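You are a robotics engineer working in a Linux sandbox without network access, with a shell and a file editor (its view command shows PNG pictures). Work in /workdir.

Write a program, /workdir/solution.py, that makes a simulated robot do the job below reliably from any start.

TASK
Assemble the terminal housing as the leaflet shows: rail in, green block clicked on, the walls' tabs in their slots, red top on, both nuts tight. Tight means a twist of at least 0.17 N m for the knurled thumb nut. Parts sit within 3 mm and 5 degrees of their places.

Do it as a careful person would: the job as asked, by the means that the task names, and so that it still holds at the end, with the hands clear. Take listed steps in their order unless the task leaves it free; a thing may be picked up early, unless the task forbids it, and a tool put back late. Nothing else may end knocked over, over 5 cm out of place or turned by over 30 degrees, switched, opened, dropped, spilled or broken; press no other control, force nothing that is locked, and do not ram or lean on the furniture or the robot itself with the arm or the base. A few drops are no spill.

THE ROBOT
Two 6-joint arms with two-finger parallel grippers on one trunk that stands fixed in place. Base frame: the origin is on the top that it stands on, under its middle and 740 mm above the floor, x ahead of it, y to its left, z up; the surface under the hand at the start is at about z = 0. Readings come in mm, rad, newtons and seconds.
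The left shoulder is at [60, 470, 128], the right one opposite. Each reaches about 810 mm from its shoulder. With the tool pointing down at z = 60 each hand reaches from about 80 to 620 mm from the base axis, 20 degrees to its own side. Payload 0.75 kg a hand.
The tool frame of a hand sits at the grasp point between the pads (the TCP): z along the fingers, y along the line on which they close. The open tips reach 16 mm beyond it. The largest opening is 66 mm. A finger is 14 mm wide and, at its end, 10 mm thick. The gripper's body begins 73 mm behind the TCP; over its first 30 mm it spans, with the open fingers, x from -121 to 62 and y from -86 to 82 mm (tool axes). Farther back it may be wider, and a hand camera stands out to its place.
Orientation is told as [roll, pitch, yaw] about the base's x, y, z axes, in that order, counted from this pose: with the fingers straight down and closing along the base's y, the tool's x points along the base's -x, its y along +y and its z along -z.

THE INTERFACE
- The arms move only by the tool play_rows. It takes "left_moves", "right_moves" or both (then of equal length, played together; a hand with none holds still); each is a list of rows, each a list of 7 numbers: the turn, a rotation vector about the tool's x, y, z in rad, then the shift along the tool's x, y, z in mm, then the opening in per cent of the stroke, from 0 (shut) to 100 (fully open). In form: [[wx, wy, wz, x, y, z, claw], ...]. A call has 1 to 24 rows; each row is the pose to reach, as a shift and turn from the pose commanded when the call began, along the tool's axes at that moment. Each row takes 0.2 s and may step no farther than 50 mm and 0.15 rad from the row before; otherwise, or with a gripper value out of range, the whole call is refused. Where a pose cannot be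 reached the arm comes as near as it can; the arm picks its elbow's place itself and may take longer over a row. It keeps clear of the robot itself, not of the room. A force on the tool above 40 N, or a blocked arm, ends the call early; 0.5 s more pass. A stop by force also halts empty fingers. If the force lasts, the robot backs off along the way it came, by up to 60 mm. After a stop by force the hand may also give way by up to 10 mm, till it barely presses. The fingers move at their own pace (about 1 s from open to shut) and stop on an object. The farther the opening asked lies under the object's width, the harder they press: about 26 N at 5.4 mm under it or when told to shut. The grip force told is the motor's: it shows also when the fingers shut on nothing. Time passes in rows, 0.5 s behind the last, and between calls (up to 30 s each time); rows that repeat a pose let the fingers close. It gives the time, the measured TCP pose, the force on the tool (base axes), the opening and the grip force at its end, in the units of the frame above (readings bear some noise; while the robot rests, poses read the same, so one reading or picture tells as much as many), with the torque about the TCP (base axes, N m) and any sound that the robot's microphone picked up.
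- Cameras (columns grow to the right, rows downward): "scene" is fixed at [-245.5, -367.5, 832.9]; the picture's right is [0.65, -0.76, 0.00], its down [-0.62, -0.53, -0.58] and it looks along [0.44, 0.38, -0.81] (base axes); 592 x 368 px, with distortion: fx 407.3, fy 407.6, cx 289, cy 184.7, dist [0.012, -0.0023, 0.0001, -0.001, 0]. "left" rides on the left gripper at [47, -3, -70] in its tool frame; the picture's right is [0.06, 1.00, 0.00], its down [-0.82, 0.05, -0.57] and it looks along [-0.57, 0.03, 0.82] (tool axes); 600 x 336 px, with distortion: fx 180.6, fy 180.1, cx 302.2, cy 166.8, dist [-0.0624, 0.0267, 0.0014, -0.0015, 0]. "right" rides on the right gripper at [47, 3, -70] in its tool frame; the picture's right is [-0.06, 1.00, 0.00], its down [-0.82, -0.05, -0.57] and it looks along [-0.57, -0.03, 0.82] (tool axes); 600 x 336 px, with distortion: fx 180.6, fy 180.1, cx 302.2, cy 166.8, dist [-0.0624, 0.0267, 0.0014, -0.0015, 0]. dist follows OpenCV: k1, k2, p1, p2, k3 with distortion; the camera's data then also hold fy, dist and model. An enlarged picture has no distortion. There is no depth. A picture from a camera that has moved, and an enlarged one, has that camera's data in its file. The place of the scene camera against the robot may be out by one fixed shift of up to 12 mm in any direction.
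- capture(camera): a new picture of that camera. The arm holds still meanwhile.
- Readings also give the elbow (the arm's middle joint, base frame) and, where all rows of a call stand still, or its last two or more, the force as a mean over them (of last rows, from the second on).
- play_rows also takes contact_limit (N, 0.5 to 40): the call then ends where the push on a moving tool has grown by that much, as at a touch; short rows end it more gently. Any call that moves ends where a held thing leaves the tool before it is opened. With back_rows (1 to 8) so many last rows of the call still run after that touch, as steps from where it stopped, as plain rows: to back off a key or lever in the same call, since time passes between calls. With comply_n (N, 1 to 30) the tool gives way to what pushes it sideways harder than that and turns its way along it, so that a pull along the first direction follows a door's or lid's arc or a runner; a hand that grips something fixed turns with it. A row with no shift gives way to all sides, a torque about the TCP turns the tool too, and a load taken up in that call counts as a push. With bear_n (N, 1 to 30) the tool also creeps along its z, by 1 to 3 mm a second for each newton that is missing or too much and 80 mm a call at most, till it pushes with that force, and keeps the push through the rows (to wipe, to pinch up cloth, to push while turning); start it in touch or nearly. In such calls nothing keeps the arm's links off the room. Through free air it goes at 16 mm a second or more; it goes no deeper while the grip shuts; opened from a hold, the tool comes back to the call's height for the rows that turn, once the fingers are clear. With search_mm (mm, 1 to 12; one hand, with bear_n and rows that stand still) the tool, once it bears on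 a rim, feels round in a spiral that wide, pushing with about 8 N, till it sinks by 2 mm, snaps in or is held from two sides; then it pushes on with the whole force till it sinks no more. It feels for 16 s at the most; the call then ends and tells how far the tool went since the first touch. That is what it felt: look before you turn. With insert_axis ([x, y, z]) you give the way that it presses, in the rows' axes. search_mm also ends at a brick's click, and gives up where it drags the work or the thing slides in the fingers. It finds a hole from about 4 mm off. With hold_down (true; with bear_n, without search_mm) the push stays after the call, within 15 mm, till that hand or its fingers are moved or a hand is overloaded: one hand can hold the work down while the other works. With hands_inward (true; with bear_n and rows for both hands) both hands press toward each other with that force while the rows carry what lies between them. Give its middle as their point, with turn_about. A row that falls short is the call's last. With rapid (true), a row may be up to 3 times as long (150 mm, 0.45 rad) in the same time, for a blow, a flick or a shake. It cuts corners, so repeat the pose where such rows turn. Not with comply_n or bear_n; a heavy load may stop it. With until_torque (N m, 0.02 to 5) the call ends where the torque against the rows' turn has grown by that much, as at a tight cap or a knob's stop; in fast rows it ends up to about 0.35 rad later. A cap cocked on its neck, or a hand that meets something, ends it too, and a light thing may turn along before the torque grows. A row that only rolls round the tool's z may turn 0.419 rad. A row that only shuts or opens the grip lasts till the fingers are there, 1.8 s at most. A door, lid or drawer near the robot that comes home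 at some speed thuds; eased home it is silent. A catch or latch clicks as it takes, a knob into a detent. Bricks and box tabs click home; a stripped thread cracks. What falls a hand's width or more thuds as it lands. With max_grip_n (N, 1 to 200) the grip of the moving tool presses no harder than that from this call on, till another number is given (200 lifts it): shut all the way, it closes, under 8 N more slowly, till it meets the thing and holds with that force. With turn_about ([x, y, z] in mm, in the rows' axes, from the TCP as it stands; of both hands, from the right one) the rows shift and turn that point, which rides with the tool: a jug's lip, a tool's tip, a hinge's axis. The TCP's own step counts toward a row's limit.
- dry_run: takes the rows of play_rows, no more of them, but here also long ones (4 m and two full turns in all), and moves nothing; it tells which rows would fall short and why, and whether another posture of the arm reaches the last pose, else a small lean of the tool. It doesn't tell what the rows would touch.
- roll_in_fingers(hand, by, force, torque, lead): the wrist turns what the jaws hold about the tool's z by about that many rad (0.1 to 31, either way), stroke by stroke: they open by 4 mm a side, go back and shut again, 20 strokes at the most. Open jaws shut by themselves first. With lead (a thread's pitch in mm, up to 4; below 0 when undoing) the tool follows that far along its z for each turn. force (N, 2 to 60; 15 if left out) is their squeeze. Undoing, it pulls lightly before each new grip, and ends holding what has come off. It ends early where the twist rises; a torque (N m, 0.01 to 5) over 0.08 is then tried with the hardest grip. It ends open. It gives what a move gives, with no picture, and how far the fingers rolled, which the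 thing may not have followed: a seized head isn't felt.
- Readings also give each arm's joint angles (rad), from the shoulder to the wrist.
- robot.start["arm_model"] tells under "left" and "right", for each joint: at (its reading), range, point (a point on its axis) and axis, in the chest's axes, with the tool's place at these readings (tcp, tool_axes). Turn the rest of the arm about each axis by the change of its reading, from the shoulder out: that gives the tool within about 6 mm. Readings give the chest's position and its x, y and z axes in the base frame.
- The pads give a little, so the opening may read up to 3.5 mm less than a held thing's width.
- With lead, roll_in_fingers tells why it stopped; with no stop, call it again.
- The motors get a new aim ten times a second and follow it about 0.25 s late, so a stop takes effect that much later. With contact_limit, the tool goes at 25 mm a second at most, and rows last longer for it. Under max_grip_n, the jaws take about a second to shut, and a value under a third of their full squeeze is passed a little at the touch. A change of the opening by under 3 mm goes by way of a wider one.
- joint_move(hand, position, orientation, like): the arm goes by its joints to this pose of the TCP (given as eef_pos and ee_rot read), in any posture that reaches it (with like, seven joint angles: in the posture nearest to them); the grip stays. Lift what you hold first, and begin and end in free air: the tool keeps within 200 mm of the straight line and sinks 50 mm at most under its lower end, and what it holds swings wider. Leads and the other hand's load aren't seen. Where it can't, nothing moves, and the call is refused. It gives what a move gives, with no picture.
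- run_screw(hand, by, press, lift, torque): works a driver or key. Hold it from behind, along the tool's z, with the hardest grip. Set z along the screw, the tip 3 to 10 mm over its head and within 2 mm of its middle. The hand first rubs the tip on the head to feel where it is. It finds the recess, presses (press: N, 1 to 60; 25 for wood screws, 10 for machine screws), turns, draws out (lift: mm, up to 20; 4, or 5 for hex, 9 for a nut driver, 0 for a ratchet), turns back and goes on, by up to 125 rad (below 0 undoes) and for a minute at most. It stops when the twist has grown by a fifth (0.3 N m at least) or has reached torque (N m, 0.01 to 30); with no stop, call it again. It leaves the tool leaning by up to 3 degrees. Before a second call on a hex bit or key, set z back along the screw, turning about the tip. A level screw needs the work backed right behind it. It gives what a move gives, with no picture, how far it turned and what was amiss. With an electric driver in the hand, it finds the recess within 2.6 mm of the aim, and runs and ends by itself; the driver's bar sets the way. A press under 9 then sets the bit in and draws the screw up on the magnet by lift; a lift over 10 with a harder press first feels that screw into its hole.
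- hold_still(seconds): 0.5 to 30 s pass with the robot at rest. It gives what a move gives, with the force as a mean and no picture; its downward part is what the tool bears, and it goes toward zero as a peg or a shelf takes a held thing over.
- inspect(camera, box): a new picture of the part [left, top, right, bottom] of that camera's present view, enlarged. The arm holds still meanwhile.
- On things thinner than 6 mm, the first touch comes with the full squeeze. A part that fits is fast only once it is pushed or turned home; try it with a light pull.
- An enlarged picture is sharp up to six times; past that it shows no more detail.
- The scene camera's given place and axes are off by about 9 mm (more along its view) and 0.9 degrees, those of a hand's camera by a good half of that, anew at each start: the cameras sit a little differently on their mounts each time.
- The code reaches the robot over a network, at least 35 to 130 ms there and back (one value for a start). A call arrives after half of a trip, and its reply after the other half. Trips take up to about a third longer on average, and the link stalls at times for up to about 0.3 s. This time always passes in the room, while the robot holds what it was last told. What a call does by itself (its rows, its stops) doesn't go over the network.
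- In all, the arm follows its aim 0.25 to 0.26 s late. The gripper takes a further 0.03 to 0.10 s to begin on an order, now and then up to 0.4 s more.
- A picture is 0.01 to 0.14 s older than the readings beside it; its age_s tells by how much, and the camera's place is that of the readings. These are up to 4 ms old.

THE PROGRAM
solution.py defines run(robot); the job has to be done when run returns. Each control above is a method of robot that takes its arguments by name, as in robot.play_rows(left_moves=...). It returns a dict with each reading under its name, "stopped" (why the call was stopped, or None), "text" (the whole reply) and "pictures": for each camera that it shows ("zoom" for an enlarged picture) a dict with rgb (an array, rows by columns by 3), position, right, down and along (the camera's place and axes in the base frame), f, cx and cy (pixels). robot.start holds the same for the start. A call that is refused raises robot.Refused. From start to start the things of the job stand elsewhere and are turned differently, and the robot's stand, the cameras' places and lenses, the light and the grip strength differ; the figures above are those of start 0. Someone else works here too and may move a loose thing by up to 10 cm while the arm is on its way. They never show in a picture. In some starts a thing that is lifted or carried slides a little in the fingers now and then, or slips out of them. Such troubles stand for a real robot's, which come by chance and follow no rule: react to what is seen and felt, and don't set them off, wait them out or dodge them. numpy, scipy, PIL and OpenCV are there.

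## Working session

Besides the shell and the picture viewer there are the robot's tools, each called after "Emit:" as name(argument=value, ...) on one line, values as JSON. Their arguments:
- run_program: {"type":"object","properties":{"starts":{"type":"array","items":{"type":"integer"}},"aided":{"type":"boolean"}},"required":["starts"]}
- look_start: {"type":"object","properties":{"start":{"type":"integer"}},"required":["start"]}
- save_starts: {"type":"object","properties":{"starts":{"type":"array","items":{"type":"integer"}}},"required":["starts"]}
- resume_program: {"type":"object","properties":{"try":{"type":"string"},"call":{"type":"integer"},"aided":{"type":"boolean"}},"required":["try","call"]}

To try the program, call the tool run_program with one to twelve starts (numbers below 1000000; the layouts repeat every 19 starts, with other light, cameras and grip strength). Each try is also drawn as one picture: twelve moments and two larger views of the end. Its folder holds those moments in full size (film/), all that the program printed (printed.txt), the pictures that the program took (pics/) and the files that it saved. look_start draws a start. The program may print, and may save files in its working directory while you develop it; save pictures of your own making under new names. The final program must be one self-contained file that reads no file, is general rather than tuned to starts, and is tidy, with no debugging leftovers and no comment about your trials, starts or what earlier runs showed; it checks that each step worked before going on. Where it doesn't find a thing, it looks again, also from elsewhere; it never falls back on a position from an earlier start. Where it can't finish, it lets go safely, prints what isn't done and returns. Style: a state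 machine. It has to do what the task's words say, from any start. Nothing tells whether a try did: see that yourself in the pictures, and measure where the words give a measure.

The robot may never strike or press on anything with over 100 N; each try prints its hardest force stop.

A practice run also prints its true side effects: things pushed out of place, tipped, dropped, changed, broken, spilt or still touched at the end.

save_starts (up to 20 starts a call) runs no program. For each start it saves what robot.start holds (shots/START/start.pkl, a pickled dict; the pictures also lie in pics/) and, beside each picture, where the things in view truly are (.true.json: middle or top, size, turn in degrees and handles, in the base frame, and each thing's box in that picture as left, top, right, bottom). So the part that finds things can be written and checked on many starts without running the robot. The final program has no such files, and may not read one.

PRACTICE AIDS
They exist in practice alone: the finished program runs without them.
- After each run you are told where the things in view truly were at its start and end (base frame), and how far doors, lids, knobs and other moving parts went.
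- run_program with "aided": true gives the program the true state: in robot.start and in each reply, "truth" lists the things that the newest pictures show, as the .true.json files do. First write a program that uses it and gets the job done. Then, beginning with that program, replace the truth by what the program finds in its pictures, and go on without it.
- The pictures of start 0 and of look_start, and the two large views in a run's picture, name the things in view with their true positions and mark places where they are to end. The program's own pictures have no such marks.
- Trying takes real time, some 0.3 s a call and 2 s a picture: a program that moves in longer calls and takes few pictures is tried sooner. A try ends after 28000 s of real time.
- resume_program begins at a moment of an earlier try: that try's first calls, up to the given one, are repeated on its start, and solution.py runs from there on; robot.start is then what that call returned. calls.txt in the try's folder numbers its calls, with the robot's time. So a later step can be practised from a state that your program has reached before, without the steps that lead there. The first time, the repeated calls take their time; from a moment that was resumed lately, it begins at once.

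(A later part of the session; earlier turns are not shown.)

```bash
cd /workdir && cat src/c_parts.py src/d_arm.py
```

```text
# --------------------------------------------------------------------------- the parts
# A part's frame lies under its middle, with x along its length and z up.

DECK = 16.0           # height of the base's upper face
STUD_X, STUD_TOP = 55.0, 80.0


def base_shape():
    shape = Shape()
    shape.block((-87, -57, 0), (87, 57, DECK), YELLOW, 0.5, radius=1.0, foot=False)
    for i in (-1, 1):
        for j in (-1, 1):
            shape.rectangle((40 * i, 44 * j, DECK), 17.3 * X, 2.8 * Y, DARK)
            shape.rectangle((74 * i, 15 * j, DECK), 2.8 * X, 17.3 * Y, DARK)
        shape.post(STUD_X * i, 0, DECK + 20, STUD_TOP - 2, 3.0, ANY, 0.8)
        shape.solid((STUD_X * i - 2.2, -2.2, DECK), (STUD_X * i + 2.2, 2.2, STUD_TOP))
    return shape.done()


def rail_shape():
    shape = Shape()
    for j in (-1, 1):
        shape.patch([(68 * j, 12.1 * j, 15), (68 * j, 17.5 * j, 15), (-68 * j, 17.5 * j, 15), (-68 * j, 12.1 * j, 15)],
                    Z, GREY, closed=False)
        shape.ridge((-68, 12.1 * j, 15), (68, 12.1 * j, 15), Z, -j * Y, ANY, 0.3)
        shape.patch([(68 * j, -11 * j, 1.5), (68 * j, 11 * j, 1.5)], Z, GREY, closed=False)
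        shape.disc((STUD_X * j, 0, 1.5), 3.8, NOT_GREY, 2.0)
        shape.solid((-68, 12.1 * j, 13.5), (68, 17.5 * j, 15))
        shape.solid((-68, 12.1 * j, 0), (68, 13.5 * j, 15))
        for i in (-1, 1):
            shape.rectangle((23.2 * i, 15 * j, 19), 2.4 * X, 4 * Y, ANY, 0.5)
    shape.solid((-68, -12, 0), (68, 12, 1.5))
    return shape.done()


def block_shape():
    shape = Shape()
    shape.block((-20, -21.9, 4), (20, 21.9, 30.5), GREEN, radius=0.5, foot=False)
    shape.rectangle((0, 0, 30.5), 39.3 * X, 6 * Y, GREY)
    for i in range(-2, 3):
        for j in (-1, 1):
            shape.disc((8 * i, 12 * j, 30.7), 2.1, LIGHT, 0.5, count=8)
    return shape.done()


def wall_shape():
    """The long plate lies at y = -21; the two bent ends point towards +y."""
    shape = Shape()
    shape.patch([(x, y, 63) for x, y in ((-75, -22.1), (75, -22.1), (75, 22.1), (72.8, 22.1), (72.8, -19.9),
                                         (-72.8, -19.9), (-72.8, 22.1), (-75, 22.1))], Z, GREY)
    shape.patch([(x, -22, z) for x, z in ((-8.7, 25.7), (-2, 25.7), (9.1, 35.6), (-2, 45.5), (-8.7, 45.5),
                                          (2.4, 35.6))], -Y, DARK)
    shape.solid((-75, -22, 8), (75, -20, 63))
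    for y, face in ((-22, -Y), (-20, Y)):
        for low, high in ((-73, -49), (-31, 31), (49, 73)):
            shape.ridge((low, y, 8), (high, y, 8), face, -Z, ANY, 0.4)
        for x in (-40, 40):
            shape.ridge((x - 5, y, 0), (x + 5, y, 0), face, -Z, ANY, 0.4)
            for i in (-1, 1):
                shape.ridge((x + 8 * i, y, 3.5), (x + 8 * i, y, 7.5), face, i * X, ANY, 0.6)
        for k in range(5):
            for j in (-1, 1):
                shape.ridge((28 + 8 * k + 1.5 * j, y, 24), (28 + 8 * k + 1.5 * j, y, 48), face, -j * X, ANY, 0.2)
    for i in (-1, 1):
        shape.solid((75 * i, -22, 8), (73 * i, 22, 63))
        shape.solid((32 * i, -22, 0), (48 * i, -20, 8))
        shape.solid((75 * i, 0, 0), (73 * i, 16, 8))
        shape.ridge((75 * i, -22, 9), (75 * i, -22, 62), i * X, -Y, ANY, 0.4)
        for x, face in ((75 * i, i * X), (73 * i, -i * X)):
            shape.ridge((x, 22, 9), (x, 22, 62), face, Y, ANY, 0.4)
            shape.ridge((x, -20, 8), (x, -1, 8), face, -Z, ANY, 0.4)
            shape.ridge((x, 3, 0), (x, 13, 0), face, -Z, ANY, 0.4)
    return shape.done()


def top_shape():
    shape = Shape()
    shape.block((-78.45, -48.45, 0), (78.45, 48.45, 10), RED, 0.7, radius=1.0, foot=False)
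    shape.rectangle((0, 0, 30), 35.8 * X, 15.5 * Y, GREY)
    shape.solid((-18, -7.7, 10), (18, 7.7, 30))
    for i in (-1, 1):
        shape.disc((STUD_X * i, 0, 10), 3.65, ANY, 1.5)
        shape.patch([(17.9 * i, 7.7 * i, 11.5), (17.9 * i, 15.9 * i, 11.5), (-17.9 * i, 15.9 * i, 11.5),
                     (-17.9 * i, 7.7 * i, 11.5)], Z, GREY, closed=False)
    return shape.done()


def nut_shape():
    shape = Shape()
    shape.disc((0, 0, 15), 11.6, GREY, count=48)
    shape.disc((0, 0, 15), 3.2, ANY, count=24)
    shape.solid((-8, -8, 4), (8, 8, 15))
    return shape.done()


def leaflet_shape():
    """A board that leans back on a stand; it faces -y."""
    shape = Shape(step=8.0)
    face = unit((0, -265, 148))
    shape.patch([(-210, -91, 0), (210, -91, 0), (210, 57, 265), (-210, 57, 265)], face, GREY)
    back = unit((0, 265, 42))
    shape.solids.append(np.array([[*face, 91 * face[1]], [*back, -102 * back[1]], [1, 0, 0, -210], [-1, 0, 0, -210],
                                  [0, 0, 1, -267], [0, 0, -1, 0]]))
    return shape.done()


SHAPES = {"leaflet": leaflet_shape(), "base": base_shape(), "rail": rail_shape(), "block": block_shape(),
          "wall": wall_shape(), "top": top_shape(), "nut": nut_shape()}
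# --------------------------------------------------------------------------- the arms
# Joints run from the waist to the wrist's roll and count the same way in both arms.

JOINT_AXES = (2, 1, 1, 2, 1, 2)
LINKS = np.array([[0, 0, 0], [0, 0, 0], [59.55, 0, 300], [0, 0, 300], [0, 0, 0], [0, 0, 199.7]])
JOINT_RANGE = np.array([[-2.6, -1.6, 0.45, -2.9, 0.3, -2.95], [2.6, 1.17, 2.9, 2.9, 2.13, 2.95]])
COMPLIANCE = np.array([3.0, 2.4, 3.8, 8.0, 6.0, 15.0]) * 1e-3     # rad per N m
FRICTION = np.array([4.3, 10.0, 8.0, 2.5, 2.7, 4.7]) * 1e-3       # how far a joint trails its aim
STROKE = 66.0         # the gripper's widest opening
TIP = 16.0            # how far the fingertips reach beyond the TCP


class Blocked(Exception):
    """A move ended early."""


class Link:
    """Calls the robot and keeps its newest readings."""

    def __init__(self, robot):
        self.robot, self.readings, self.sounds = robot, robot.start, []

    def move(self, control, **arguments):
        self.readings = getattr(self.robot, control)(**arguments)
        self.sounds += [line for line in self.readings["text"].splitlines() if line.startswith("heard")]
        return self.readings

    def picture(self, camera, box):
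        return self.robot.inspect(camera=camera, box=[int(round(b)) for b in box])["pictures"]["zoom"]


class Arm:
    """An arm with its hand camera. `q` is what the motors read; the links truly stand at q + offsets."""

    def __init__(self, link, name):
        self.link, self.name = link, name
        start = link.robot.start
        self.shoulder = np.add(start["arm_model"][name]["point"][1], start["chest position"])
        self.lens = {key: start["pictures"][name][key] for key in ("f", "cx", "cy", "dist")}
        self.lens["size"] = np.array(start["pictures"][name]["rgb"].shape[1::-1])
        self.given_mount = inv(self.read_pose()) @ camera_pose(start["pictures"][name])
        self.mount, self.offsets, self.gains = self.given_mount, np.zeros(6), np.ones(3)
        self.aim = self.q                 # the joints last commanded
        self.engaged = False              # after a stop, the aim is only roughly known
        self.trim = np.zeros((2, 6))      # learnt extra lead of each joint, going down and going up
        self.claw = 100.0
        self.held = None

    def reading(self, key):
        return self.link.readings[f"{self.name}_{key}"]

    def read_pose(self):
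        return pose(self.reading("eef_pos"), Rotation.from_euler("xyz", self.reading("ee_rot")).as_matrix() @ TOOL_DOWN)

    @property
    def q(self):
        return self.solve(self.read_pose())

    @property
    def width(self):
        return self.reading("gripper_width")

    @property
    def twist(self):
        """The torque with which the wrist turns clockwise, seen along the tool, its own friction included."""
        return -float(self.read_pose()[:3, 2] @ self.reading("wrist_torque"))

    def frames(self, q):
        """The six joints' frames; the last is the tool's."""
        q = np.asarray(q, float)
        T, frames = pose(self.shoulder), []
        for k, (axis, reach) in enumerate(zip(JOINT_AXES, LINKS)):
            i, j = (axis + 1) % 3, (axis + 2) % 3
            step = np.tile(pose(reach), q.shape[:-1] + (1, 1))
            step[..., i, i] = step[..., j, j] = np.cos(q[..., k])
            step[..., j, i], step[..., i, j] = np.sin(q[..., k]), -np.sin(q[..., k])
            T = T @ step
            frames.append(T)
        return np.stack(frames, axis=-3)

    def solve(self, T):
        """The joints for a tool pose, elbow up; the arm is stretched where the pose is too far."""
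        wrist = T[:3, 3] - LINKS[5, 2] * T[:3, 2] - self.shoulder
        upper, fore, kink = np.linalg.norm(LINKS[2]), LINKS[3, 2], math.atan2(LINKS[2, 0], LINKS[2, 2])
        waist = math.atan2(wrist[1], wrist[0])
        bend = math.acos(np.clip((wrist @ wrist - upper ** 2 - fore ** 2) / (2 * upper * fore), -1, 1))
        shoulder = (math.atan2(math.hypot(*wrist[:2]), wrist[2]) - kink
                    - math.atan2(fore * math.sin(bend), upper + fore * math.cos(bend)))
        M = (rot(Z * waist) @ rot(Y * (shoulder + bend + kink))).T @ T[:3, :3]
        return np.array([waist, shoulder, bend + kink, math.atan2(M[1, 2], M[0, 2]),
                         math.acos(np.clip(M[2, 2], -1, 1)), math.atan2(M[2, 1], -M[2, 0])])

    def tool(self, q=None):
        """The tool's true pose."""
        return self.frames((self.q if q is None else q) + self.offsets)[..., 5, :, :]

    def joints_for(self, T, spare=0.0):
        """The readings at which the tool truly has this pose, or None out of reach."""
        true = self.solve(T)
        q = true - self.offsets
        fits = true[2] > JOINT_RANGE[0, 2] and (q > JOINT_RANGE[0] + spare).all() and (q < JOINT_RANGE[1] - spare).all()
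        return q if fits else None

    def jacobian(self, q):
        """The tool's twist, in its own axes, for each joint's turn."""
        frames = inv(self.frames(q)[5]) @ self.frames(q)
        axes = frames[np.arange(6), :3, JOINT_AXES]
        return np.r_[np.cross(frames[:, :3, 3], axes).T, axes.T]

    def camera_slopes(self, q):
        """The camera's twist for a change of the joint offsets and of the mount."""
        return np.c_[adjoint(inv(self.mount)) @ self.jacobian(q + self.offsets), np.eye(6)]

    def sag(self, q):
        """How far the arm's weight turns each joint from its aim."""
        frames = self.frames(q)
        origins, axes = frames[:, :3, 3], frames[np.arange(6), :3, JOINT_AXES]
        torque = np.zeros(6)
        for borne_by, place, mass in ((2, origins[1:3].mean(0), 0.8), (3, origins[2:4].mean(0), 0.75),
                                      (6, apply(frames[5], (-10, 0, -110)), 0.9)):
            torque[:borne_by] += (axes * np.cross(place - origins, -9.81e-3 * mass * Z)).sum(1)[:borne_by]
        return COMPLIANCE * torque

    def aim_for(self, q, way):
        """The aim that brings each joint to q going this way (1 or -1), or leaves it at rest there (0)."""
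        trim = self.trim.mean(axis=0) + way * (self.trim[1] - self.trim[0]) / 2
        return q - self.sag(q) + way * FRICTION + trim

    def learn(self, goal, way):
        """Adapts the leads to where the joints came to rest."""
        miss = np.clip(goal - self.q, -0.01, 0.01) * (np.abs(way) > 0.99)
        self.trim += miss * np.where([way < 0, way > 0], 0.35, 0.15)

    def engage(self):
        """Makes the commanded pose known again. The tool must be in free air."""
        if self.engaged:
            return
        self.trim -= self.trim.mean(axis=0)
        aim = self.aim_for(self.q, np.zeros(6))
        T = self.frames(aim)[5]
        self.link.move("joint_move", hand=self.name, position=T[:3, 3].tolist(),
                       orientation=Rotation.from_matrix(T[:3, :3] @ TOOL_DOWN).as_euler("xyz").tolist())
        self.aim, self.engaged = aim, True

    def play(self, aims, **options):
        """Commands these joint aims one after the other, in as many rows and calls as they need."""
        steps = [self.aim]
        for aim in aims:
            change = to_twist(inv(self.frames(steps[-1])[5]) @ self.frames(aim)[5])
            count = 1 + int(max(np.linalg.norm(change[:3]) / 46, np.linalg.norm(change[3:]) / 0.135))
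            steps += list(np.linspace(steps[-1], aim, count + 1)[1:])
        poses = self.frames(steps)[:, 5]
        first = 0
        while first < len(steps) - 1:
            left = len(steps) - 1 - first
            count = left if left <= 20 else min(20, left - 6)
            twists = [to_twist(inv(poses[first]) @ T) for T in poses[first + 1:first + count + 1]]
            rows = [[*map(float, t[3:]), *map(float, t[:3]), self.claw] for t in twists]
            reply = self.link.move("play_rows", **{self.name + "_moves": rows}, **options)
            first += count
            self.aim = steps[first]
            if reply["stopped"]:
                self.aim, self.engaged = self.q, False
                raise Blocked(reply["stopped"])
        return reply

    def follow(self, path, learn=True):
        """Runs through these joint readings, one for each row, and rests at the last."""
        path = np.array([self.q, *path])
        way, aims = np.zeros(6), []
        for k in range(1, len(path)):
            ahead = path[min(k + 1, len(path) - 1)] - path[max(k - 3, 0)]
            way = np.where(np.abs(ahead) > 4e-4, np.sign(ahead), 0)
            aims.append(self.aim_for(path[k], way))
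        self.play(aims + [aims[-1]] * 2 + [self.aim_for(path[-1], np.zeros(6))])
        if learn:
            self.learn(path[-1], way)

    def line(self, T, pace):
        """The joint readings along a straight way to this true pose, `pace` mm apart, or None."""
        here = self.tool()
        change = inv(here) @ T
        shift, turn = change[:3, 3], rotvec(change[:3, :3])
        count = 1 + int(max(np.linalg.norm(shift) / pace, np.linalg.norm(turn) / 0.1))
        path = [self.joints_for(here @ pose(shift * s, rot(turn * s)), -0.04) for s in np.arange(1, count + 1) / count]
        return None if any(q is None for q in path) or np.abs(np.diff([self.q] + path, axis=0)).max() > 0.5 else path

    def glide(self, T, pace=12.0, learn=True):
        path = self.line(T, pace)
        if path is None:
            raise Blocked("out of reach")
        self.follow(path, learn)

    def rise(self, height, pace=14.0):
        """Goes straight up by this much, or as far as the arm reaches."""
        for share in (1.0, 0.7, 0.4):
            path = self.line(raised(self.tool(), share * height), pace) if height > 0 else None
            if path:
                return self.follow(path, learn=False)

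    def relax(self):
        """Stops pushing."""
        self.follow([self.q], learn=False)

    def settle(self, T, tolerance, lever=50.0, depth=0.4, tries=10):
        """Pulls each joint a little harder, step by step, till the tool's pose is right: `lever` mm from
        the TCP it may be off by `tolerance` sideways, and along the tool by tolerance / depth."""
        goal = self.solve(T) - self.offsets
        slopes = self.jacobian(goal) * np.array([1, 1, depth, lever, lever, lever])[:, None]
        q, way, moved = self.q, np.zeros(6), np.zeros(6)
        for _ in range(tries):
            note("   settle", np.linalg.norm(slopes @ (goal - q)), (goal - q) * 1000)
            if np.linalg.norm(slopes @ (goal - q)) < tolerance:
                break
            step = np.clip(goal - q, -0.015, 0.015)
            wanted = np.sign(step) * (np.abs(step) * np.linalg.norm(slopes, axis=0) > 0.35 * tolerance)
            onward = self.aim + 0.8 * step + 0.15 * wanted * FRICTION * (moved * wanted < 5e-4)
            aim = np.where(wanted == way, onward, self.aim_for(q + step, 0.6 * wanted))
            self.play([np.where(wanted == 0, self.aim, aim)] * 2)
            way, moved, q = np.where(wanted == 0, way, wanted), self.q - q, self.q
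            lead = np.clip(self.aim - self.aim_for(q, way), -0.01, 0.01) * (moved * wanted > 8e-4)
            self.trim += lead * np.where([way < 0, way > 0], 0.5, 0.1)
        note("   settled", np.linalg.norm(slopes @ (goal - q)), _)

    def press(self, T, force, rows=3):
        """Aims at a true pose and, beyond it, pushes down with about this force."""
        goal = self.solve(T) - self.offsets
        torque = self.jacobian(goal)[:3].T @ T[:3, :3].T @ (-force * Z) / 1000
        aim = self.aim_for(goal, np.clip(torque / 0.15, -1, 1)) + COMPLIANCE * torque
        return self.play([*np.linspace(self.aim, aim, rows + 1)[1:], aim, aim])

    def roll(self, angle, pace=0.4, **options):
        """Turns the wrist alone."""
        count = 1 + int(abs(angle) / pace)
        rows = [[0.0, 0.0, float(angle * k / count), 0.0, 0.0, 0.0, self.claw] for k in range(1, count + 1)]
        reply = self.link.move("play_rows", **{self.name + "_moves": rows}, **options)
        self.aim = self.aim + angle * np.eye(6)[5]
        if reply["stopped"]:
            self.aim, self.engaged = self.q, False
        return reply["stopped"]

    def grip(self, width):
        """Opens the fingers to this width; 0 shuts them with their full force."""
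        self.claw = float(np.clip(100 * width / STROKE, 0, 100))
        self.play([self.aim] * 2)
```

```bash
cd /workdir && cat src/e_scene.py src/f_motion.py
```

```text
# --------------------------------------------------------------------------- what is where

OFFSET_DOUBT = np.array([1.2, 0.5, 0.5, 2.5, 2.5, 2.5]) * DEG
MOUNT_DOUBT = np.array([3.0, 3.0, 7.0, 0.4 * DEG, 0.4 * DEG, 0.4 * DEG])
READING_DOUBT = spread(0.35, 0.0015)
LEVEL = [0, 1, 5]     # the parts of a twist that keep a thing level on the table


class Spot:
    """Where a thing stands on the table for as long as nothing moves it."""

    def __init__(self, place, shift, turn):
        self.place = self.guess = flat(*place[:2, 3], yaw_of(place))
        self.guess_doubt = np.array([shift, shift, turn])
        self.covariance = np.diag(self.guess_doubt ** 2)

    def doubt(self):
        doubt = spread((0.3, 0.3, 0.2), 0.002)
        doubt[np.ix_(LEVEL, LEVEL)] += 2 * self.covariance
        return doubt


class Shot(Picture):
    """A hand camera's picture, with the state of the arm that took it."""

    def __init__(self, data, arm):
        super().__init__(data, None, None)
        self.arm, self.q, self.width = arm, arm.q, arm.width
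        self.raw, self.gains = self.rgb, None

    def prepare(self, covariance):
        """Brings colours, pose and doubt up to the arm's present calibration."""
        if self.gains is not self.arm.gains:
            self.gains, self.rgb, self._blurred = self.arm.gains, self.raw * np.float32(self.arm.gains), {}
        J = self.arm.camera_slopes(self.q)
        self.camera, self.doubt = self.arm.tool(self.q) @ self.arm.mount, 2 * (J @ covariance @ J.T + READING_DOUBT)

    def fingers(self):
        return moved_planes(inv(self.arm.mount), finger_solids(self.width))

    def past_fingers(self):
        """1 in the pixels that look past the hand's own fingers, else 0."""
        pixels = np.dstack(np.meshgrid(*(np.arange(2, n, 5) for n in self.size)))
        rays = np.c_[(pixels.reshape(-1, 2) - self.centre) / self.f, np.ones(pixels.size // 2)]
        covered = hidden(300 * rays, np.zeros(3), self.fingers()).reshape(pixels.shape[:2]).astype(np.uint8)
        return 1 - cv2.resize(cv2.dilate(covered, np.ones((3, 3))), tuple(self.size), interpolation=cv2.INTER_NEAREST)


class Sighting:
    """A camera's pose against a spot, as a picture tells it."""

    def __init__(self, shot, spot, camera, information, gradient):
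        self.arm, self.q, self.spot, self.camera = shot.arm, shot.q, spot, camera
        soften = np.linalg.inv(2 * np.eye(6) + information @ READING_DOUBT)
        values, vectors = np.linalg.eigh(soften @ information)
        root = np.sqrt(np.maximum(values, 1e-6))
        self.scale, self.target = root[:, None] * vectors.T, vectors.T @ soften @ gradient / root


class Part:
    """A part stands at a spot, is held by an arm, has a seat on the base, lies astray in any other
    pose, or is lost. While it is `missing`, its place is only a hint."""

    def __init__(self, kind):
        self.kind, self.shape = kind, SHAPES[kind]
        self.spot = self.arm = self.hold = self.seat = self.astray = None
        self.missing, self.done = True, False

    def put(self, spot=None, arm=None, hold=None, seat=None, astray=None):
        if self.arm:
            self.arm.held = None
        self.spot, self.arm, self.hold, self.seat, self.astray = spot, arm, hold, seat, astray
        if arm:
            arm.held = self

    def set_hold(self, hold):
        """Pictures tell little of a nut's tilt, so a small one is taken for none."""
        if self.kind == "nut" and np.linalg.norm(hold[:2, 2]) < 5 * DEG:
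            turn = rot(Z * yaw_of(hold[:3, :3] @ TOOL_DOWN)) @ TOOL_DOWN
            hold = pose(apply(hold, 15 * Z) - 15 * turn[:, 2], turn)
        self.hold = hold

    def loosen(self, shift, turn):
        """Allows for the part having moved by about this much since it was seen."""
        if self.spot:
            self.spot = Spot(self.spot.place, shift, 0.001 if self.kind == "nut" else turn)

    @property
    def loose(self):
        return self.spot is not None or self.astray is not None

    @property
    def lost(self):
        return not self.loose and self.arm is None and self.seat is None


def finger_solids(width):
    """The fingers and the gripper's rail, a little enlarged, in the tool's frame."""
    solids = [box_planes(np.array([-30, -88, -125]), np.array([30, 88, -80]))]
    for side in (-1, 1):
        planes = np.array([[0, -side, 0, width / 2 - 1.5], [0, side, 0.36, -width / 2 - 17.5], [1, 0, 0.37, -14.5],
                           [-1, 0, 0.37, -14.5], [0, 0, 1, -TIP - 1.5], [0, 0, -1, -75]], float)
        solids.append(planes / np.linalg.norm(planes[:, :3], axis=1)[:, None])
    return np.array(solids)


class Look:
    """Pictures of one moment, with all known parts in a fit to them. The base counts as one
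    body with what is fitted to it, but for the part `apart`."""

    def __init__(self, scene, *shots, apart=None, slack=1.0):
        self.bodies, by_arm = {}, {shot.arm: shot for shot in shots}
        screens = [(shot, shot.fingers()) for shot in shots]
        screens += [(None, moved_planes(arm.tool(), finger_solids(arm.width))) for arm in scene.arms if arm not in by_arm]
        for shot in shots:
            shot.prepare(scene.covariance[shot.arm])
        for part in scene.parts:
            if part.spot:
                shape = scene.assembly(apart) if part is scene.base else part.shape
                self.bodies[part] = Body(shape, part.spot.place, part.spot.doubt())
            elif part.arm:
                carry = adjoint(inv(part.hold))
                doubt = carry @ spread((2.5 * slack, 1.5, 2.5 * slack), (0.02, 0.03 * slack, 0.02)) @ carry.T
                self.bodies[part] = Body(part.shape, scene.place(part), doubt, by_arm.get(part.arm))
            elif part.loose:
                self.bodies[part] = Body(part.shape, part.astray, spread(3.0 * slack, 0.04 * slack))
            elif part is apart:
                doubt = spread((0.6, 0.6, 3.0), 0.01) if part.kind == "nut" else spread(2.0 * slack, 0.025 * slack)
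                self.bodies[part] = Body(part.shape, scene.place(part), doubt, self.bodies[scene.base])
        self.fit = Fit(shots, self.bodies.values(), screens)

    def find(self, part, shot, least=0.65):
        """Fits a part to a picture and gives the share of its edges that show; takes a poor fit back."""
        before = self.fit.state()
        self.fit.add(shot, self.bodies[part])
        share, count = self.fit.support(shot, self.bodies[part])
        if share < least or count < 15:
            self.fit.restore(before)
            return 0.0
        return share

    def in_view(self, part, shot):
        """How many of the part's edge points the picture should show."""
        return len(self.fit.edges(shot, self.bodies[part]).pixel)

    def place(self, part):
        return self.bodies[part].place

    def between(self, first, second):
        return inv(self.place(first)) @ self.place(second)

    def from_tool(self, part, shot):
        """The part's pose in the frame of the tool whose camera took the picture."""
        return shot.arm.mount @ inv(shot.camera) @ self.place(part)

    def sighting(self, part, shot):
        body = self.bodies[part]
        return Sighting(shot, part.spot, inv(body.place) @ shot.camera, *self.fit.evidence(shot, body))


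class Scene:
    """The parts' places and the arms' calibration, both drawn from all sightings so far."""

    def __init__(self, arms):
        self.arms, self.sightings = arms, []
        self.parts = [Part(kind) for kind in ("base", "leaflet", "rail", "block", "wall", "wall", "top", "nut", "nut")]
        self.base, self.leaflet = self.parts[:2]
        self.covariance = {arm: np.diag(np.r_[OFFSET_DOUBT, MOUNT_DOUBT] ** 2) for arm in arms}

    def other(self, arm):
        return self.arms[1 - self.arms.index(arm)]

    def place(self, part):
        if part.arm:
            return part.arm.tool() @ part.hold
        if part.seat is not None:
            return self.base.spot.place @ part.seat
        return part.spot.place if part.spot else part.astray

    def assembly(self, but=None):
        shape = self.base.shape
        for part in self.parts:
            if part.seat is not None and part is not but:
                shape = shape.joined(part.shape, part.seat)
        return shape

    def pin(self):
        """From now on all places count from the base as it stands, since only those against it matter."""
        spot = self.base.spot
        spot.guess, spot.guess_doubt = spot.place, np.array([0.2, 0.2, 0.001])
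        self.learn()

    def learn(self, sighting=None):
        """Adds a sighting and solves anew for joint offsets, camera mounts and spots."""
        if sighting:
            self.sightings.append(sighting)
        spots = list({id(s.spot): s.spot for s in self.sightings}.values())
        slot = {id(arm): slice(12 * i, 12 * i + 12) for i, arm in enumerate(self.arms)}
        slot.update({id(spot): slice(24 + 3 * i, 27 + 3 * i) for i, spot in enumerate(spots)})
        weights = np.concatenate([OFFSET_DOUBT, MOUNT_DOUBT] * 2 + [spot.guess_doubt for spot in spots]) ** -2.0
        for turn in range(3):
            away = [np.r_[arm.offsets, to_twist(inv(arm.given_mount) @ arm.mount)] for arm in self.arms]
            away += [to_twist(inv(spot.guess) @ spot.place)[LEVEL] for spot in spots]
            H, g = np.diag(weights), -weights * np.concatenate(away)
            for s in self.sightings:
                camera = inv(s.spot.place) @ s.arm.tool(s.q) @ s.arm.mount
                J = np.zeros((6, len(g)))
                J[:, slot[id(s.arm)]] = s.scale @ s.arm.camera_slopes(s.q)
                J[:, slot[id(s.spot)]] = -s.scale @ adjoint(inv(camera))[:, LEVEL]
                miss = s.target - s.scale @ to_twist(inv(s.camera) @ camera)
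                trust = 1.0 if turn == 0 and s is sighting else 1 / (1 + miss @ miss / 25)
                H, g = H + trust * J.T @ J, g + trust * J.T @ miss
            covariance = np.linalg.inv(H)
            step = covariance @ g
            for arm in self.arms:
                own = slot[id(arm)]
                arm.offsets, arm.mount = arm.offsets + step[own][:6], arm.mount @ from_twist(step[own][6:])
                self.covariance[arm] = covariance[own, own]
            for spot in spots:
                own = slot[id(spot)]
                spot.place, spot.covariance = spot.place @ flat(*step[own]), covariance[own, own]

    def shoot(self, arm, points=None, margin=15.0):
        """A picture from that hand, enlarged round these points; without them, its clear upper half."""
        camera, lens = arm.tool() @ arm.mount, arm.lens
        box = np.array([0.25, 0.0, 0.75, 0.5]) * np.tile(lens["size"], 2)
        if points is not None:
            seen = apply(inv(camera), points)
            rays = np.clip(seen[:, :2] / np.maximum(seen[:, 2:], 20), -1.5, 1.5)
            r2 = (rays ** 2).sum(1)[:, None]
            pixels = rays * (1 + lens["dist"][0] * r2 + lens["dist"][1] * r2 ** 2) * lens["f"] + (lens["cx"], lens["cy"])
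            low, high = np.clip([pixels.min(0), pixels.max(0)], 0, lens["size"])
            extent = high - low + 2 * margin * lens["f"] / max(seen[:, 2].mean(), 60)
            half = np.clip((extent / lens["size"]).max(), 1 / 6, 0.8) * lens["size"] / 2
            middle = np.clip((low + high) / 2, half, lens["size"] - half)
            box = np.r_[middle - half, middle + half]
        return Shot(arm.link.picture(arm.name, box), arm)

    def corners(self, part):
        return apply(self.place(part), part.shape.corners)

    def check(self, arm, part, margin=15.0):
        """Whether a loose part is seen in its place from where the hand is; learns from it if so."""
        shot = self.shoot(arm, self.corners(part), margin)
        look = Look(self, shot)
        share = look.find(part, shot)
        note("check", part.kind, arm.name, share, to_twist(inv(self.place(part)) @ arm.tool() @ look.from_tool(part, shot)) * [1, 1, 1, 57, 57, 57])
        keep(look, share < 0.8)
        if share and part.spot:
            self.learn(look.sighting(part, shot))
        elif share:
            part.astray = arm.tool() @ look.from_tool(part, shot)
        return share > 0

    def check_hold(self, arm):
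        """Whether the hand's own camera sees what it holds; sets the hold anew if so."""
        part = arm.held
        shot = self.shoot(arm, self.corners(part), 25.0)
        best_share, best = 0.0, None
        for slack in (1, 3, 6):
            look = Look(self, shot, slack=slack)
            share = look.find(part, shot)
            if share > best_share:
                best_share, best = share, look.from_tool(part, shot)
            if best_share > 0.85:
                break
        note("hold", part.kind, best_share, "" if best is None else to_twist(best @ inv(part.hold)) * [1, 1, 1, 57, 57, 57])
        keep(look, best_share < 0.85)
        if best_share:
            part.set_hold(best)
        return best_share > 0

    def relate(self, part, arms):
        """The pose on the base of a held or seated part, from these hands' pictures; None if it doesn't
        show. The base is marked as missing where it doesn't show."""
        base, points = self.base, np.r_[self.corners(part), self.corners(self.base)[::2]]
        shots, spot = [self.shoot(arm, points, 10.0) for arm in arms], self.base.spot
        best_merit, best = -1.0, None
        for slack in (1, 3):
            look = Look(self, *shots, apart=part, slack=slack)
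            shares = np.array([[look.find(thing, shot, 0.6) for thing in (base, part)] for shot in shots])
            note("relate", part.kind, slack, shares[:, 0] * 100, shares[:, 1] * 100, to_twist(inv(inv(spot.place) @ self.place(part)) @ look.between(base, part)) * [1, 1, 1, 57, 57, 57], "base", to_twist(inv(spot.place) @ look.place(base))[LEVEL] * [1, 1, 57])
            merit = shares.sum() + 2 * shares.max(axis=0).sum() - 0.05 * slack
            if merit > best_merit:
                best_merit, best = merit, (look, look.fit.state(), shares, base.spot)
            if shares[:, 0].max() > 0.7 and shares[:, 1].min() > 0.8:
                break
            base.loosen(5.0, 0.05)
        look, state, shares, base.spot = best
        look.fit.restore(state)
        keep(look, True)
        base.missing = not shares[:, 0].any()
        for shot, share in zip(shots, shares[:, 0]):
            if share:
                self.learn(look.sighting(base, shot))
        return look.between(base, part) if shares.any(axis=0).all() else None
# --------------------------------------------------------------------------- getting about
# The arms are rows of spheres (x, y, z, radius); the things are convex solids.

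HAND_SPHERES = np.array([[0, -60, -108, 32], [0, 60, -108, 32], [0, 0, -118, 45], [40, 0, -92, 27],
                         [-55, 0, -108, 35], [-98, 0, -102, 30], [0, 0, -160, 45], [0, 0, -200, 45]], float)
FINGER_SPHERES = np.array([[3, 5, 11, 5], [6, 7, 1, 7], [9, 10, -12, 9], [12, 14, -29, 12], [16, 18, -52, 17]], float)
MAST_SPHERES = np.array([[0, 0, 15, 55], [-125, 0, 670, 110]] + [[-150 * s, 0, 50 + 500 * s, 32]
                                                                 for s in np.linspace(0, 1, 14)])
SIGHT = 7 * DEG       # the clear part of a hand camera's view lies this far from the tool's z


def sphere_gap(spheres, others):
    """For each set of spheres, its least distance to the others."""
    apart = np.linalg.norm(spheres[:, :, None, :3] - others[:, :3], axis=-1)
    return (apart - spheres[:, :, None, 3] - others[:, 3]).min(axis=(1, 2))


class Mover:
    """Finds ways that keep an arm and its load off the things, the mast and the other arm."""

    def __init__(self, scene):
        self.scene = scene
        self.random = np.random.default_rng(1)

    @staticmethod
    def spheres(arm, qs, width, load=None):
        """The spheres of an arm's fingers, load, hand and links at each of these readings."""
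        fingers = [(FINGER_SPHERES + (0, width / 2, 0, 0)) * (i, j, 1, 1) for i in (-1, 1) for j in (-1, 1)]
        carried = [] if load is None else [np.c_[load.reshape(-1, 3), np.full(load.size // 3, 2.0)]]
        local = np.concatenate(fingers + carried + [HAND_SPHERES])
        frames = arm.frames(np.atleast_2d(qs) + arm.offsets)
        places = [np.einsum("nij,kj->nki", frames[:, 5, :3, :3], local[:, :3]) + frames[:, None, 5, :3, 3]]
        for first, second in ((3, 2), (2, 1)):
            share = np.array([0.2, 0.4, 0.6, 0.8, 1.0])[:, None]
            places.append(frames[:, None, first, :3, 3] * (1 - share) + frames[:, None, second, :3, 3] * share)
        radii = np.r_[local[:, 3], np.full(5, 42.0), np.full(5, 55.0)]
        return np.concatenate([np.concatenate(places, axis=1), np.tile(radii[:, None], (len(frames), 1, 1))], axis=2)

    @staticmethod
    def load(arm):
        """Points on what the hand holds, in the tool's frame."""
        if arm.held is None:
            return None
        corners = apply(arm.held.hold, arm.held.shape.corners)
        return np.linspace(corners[:4], corners[4:], 5)

    def room(self, arm, qs, width, load=None, ignore=(), other_q=None):
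        """At each of these readings, the least gap to anything; `other_q` False leaves out the other arm."""
        spheres, scene = self.spheres(arm, qs, width, load), self.scene
        gaps = [sphere_gap(spheres, MAST_SPHERES) - 10,
                sphere_gap(spheres[:, :-8], np.array([[*arm.shoulder, 70], [*arm.shoulder[:2], 30, 75]]))]
        solids = [moved_planes(scene.place(part), part.shape.solids) for part in scene.parts
                  if not (part.lost or part.arm or part in ignore)]
        if solids:
            solids = np.concatenate(solids)
            apart = (np.einsum("nki,mji->nkmj", spheres[..., :3], solids[..., :3]) + solids[..., 3]).max(axis=3)
            gaps.append((apart - spheres[..., 3:]).min(axis=(1, 2)))
        if other_q is not False:
            other = scene.other(arm)
            theirs = self.spheres(other, other.q if other_q is None else other_q, other.width, self.load(other))[0]
            gaps.append(sphere_gap(spheres, theirs) - 10)
        return np.min(gaps, axis=0)

    def _rows(self, arm, corners, pace):
        """Readings along the lines between these corners, about `pace` mm apart."""
        rows = []
        for a, b in zip(corners, corners[1:]):
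            tools = arm.frames(np.linspace(a, b, 5))[:, 5]
            length = np.linalg.norm(np.diff(tools[:, :3, 3], axis=0), axis=1).sum()
            rows += list(np.linspace(a, b, 2 + int(max(length / pace, np.abs(b - a).max() * 330 / pace)))[1:])
        return np.array(rows)

    def _free(self, arm, corners, margin, floor):
        rows = np.r_[[corners[0]], self._rows(arm, corners, 25.0)]
        load = self.load(arm)
        room = self.room(arm, rows, arm.width, load)
        spheres = self.spheres(arm, rows, arm.width, load)
        height = (spheres[..., 2] - spheres[..., 3])[:, :-5].min(axis=1)
        steps = np.arange(len(rows))
        ok = True
        for values, wanted in ((room, margin), (height, floor)):
            allowed = np.minimum(wanted, np.minimum(values[0] + 3 * steps, values[-1] + 3 * steps[::-1]) - 2)
            ok = ok and (values >= allowed).all()
        return ok

    def _via(self, arm, q):
        """Some pose near this one, higher up and nearer to the shoulder."""
        T = arm.tool(q)
        inward = unit((arm.shoulder - T[:3, 3]) * (1, 1, 0))
        shift = self.random.uniform((0, -0.2, -0.5), (1, 1, 0.5)) @ [Z, inward, np.cross(Z, inward)]
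        return arm.joints_for(pose(shift * self.random.choice([60, 120, 220])) @ T)

    def route(self, arm, goal, margin=18.0, floor=40.0):
        start = arm.q
        if self._free(arm, [start, goal], margin, floor):
            return [start, goal]
        ways = []
        for shares in [(0.5,), (0.0,), (1.0,), (0.0, 1.0), (0.2, 0.8), (0.0, 0.5, 1.0)] * 25:
            vias = [self._via(arm, start + s * (goal - start)) for s in shares]
            if all(via is not None for via in vias):
                ways.append([start, *vias, goal])
        ways.sort(key=lambda way: np.linalg.norm(np.diff(way, axis=0)[:, :3], axis=1).sum())
        return next((way for way in ways if self._free(arm, way, margin, floor)), None)

    def go(self, arm, goal, **clearances):
        """Takes the arm to these readings; tells whether there was a way."""
        arm.engage()
        way = self.route(arm, goal, **clearances)
        if way is not None:
            rows = self._rows(arm, way, 28.0 if arm.held else 38.0)
            padded = np.r_[[arm.q] * 2, rows, [goal] * 2]
            arm.follow((padded[:-2] + 2 * padded[1:-1] + padded[2:])[1:] / 4)
        return way is not None

    def rest(self, arm):
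        """Takes the arm to its own side, out of the other's way."""
        height = 320.0 if self.scene.leaflet.lost else 250.0
        for x, side in ((290, 0.85), (250, 1.0), (200, 0.7), (250, 1.3)):
            q = arm.joints_for(pose((x, side * arm.shoulder[1], height), TOOL_DOWN))
            if q is not None and self.room(arm, q, arm.width)[0] > 35 and self.go(arm, q, floor=height - 140):
                return True
        return False

    def bring(self, arm, goal, then=(), **clearances):
        """As go, but first sends the other arm off if it is in the way here or at the readings that follow."""
        other = self.scene.other(arm)
        theirs = self.spheres(other, other.q, other.width, self.load(other))[0]
        if sphere_gap(self.spheres(arm, [goal, *then], arm.width, self.load(arm)), theirs).min() > 35:
            if self.go(arm, goal, **clearances):
                return True
        self.rest(other)
        return self.go(arm, goal, **clearances)

    @staticmethod
    def aimed(arm, target, distance, bearing, elevation, roll=0.0):
        """The readings at which the hand's camera looks at a point along this bearing, or None."""
        sight = rot(Z * bearing) @ rot(Y * (elevation - math.pi / 2)) @ TOOL_DOWN @ rot(Z * roll)
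        turn = sight @ rot(Y * SIGHT)
        return arm.joints_for(pose(target - distance * sight[:, 2] - turn @ arm.mount[:3, 3], turn), 0.05)
```

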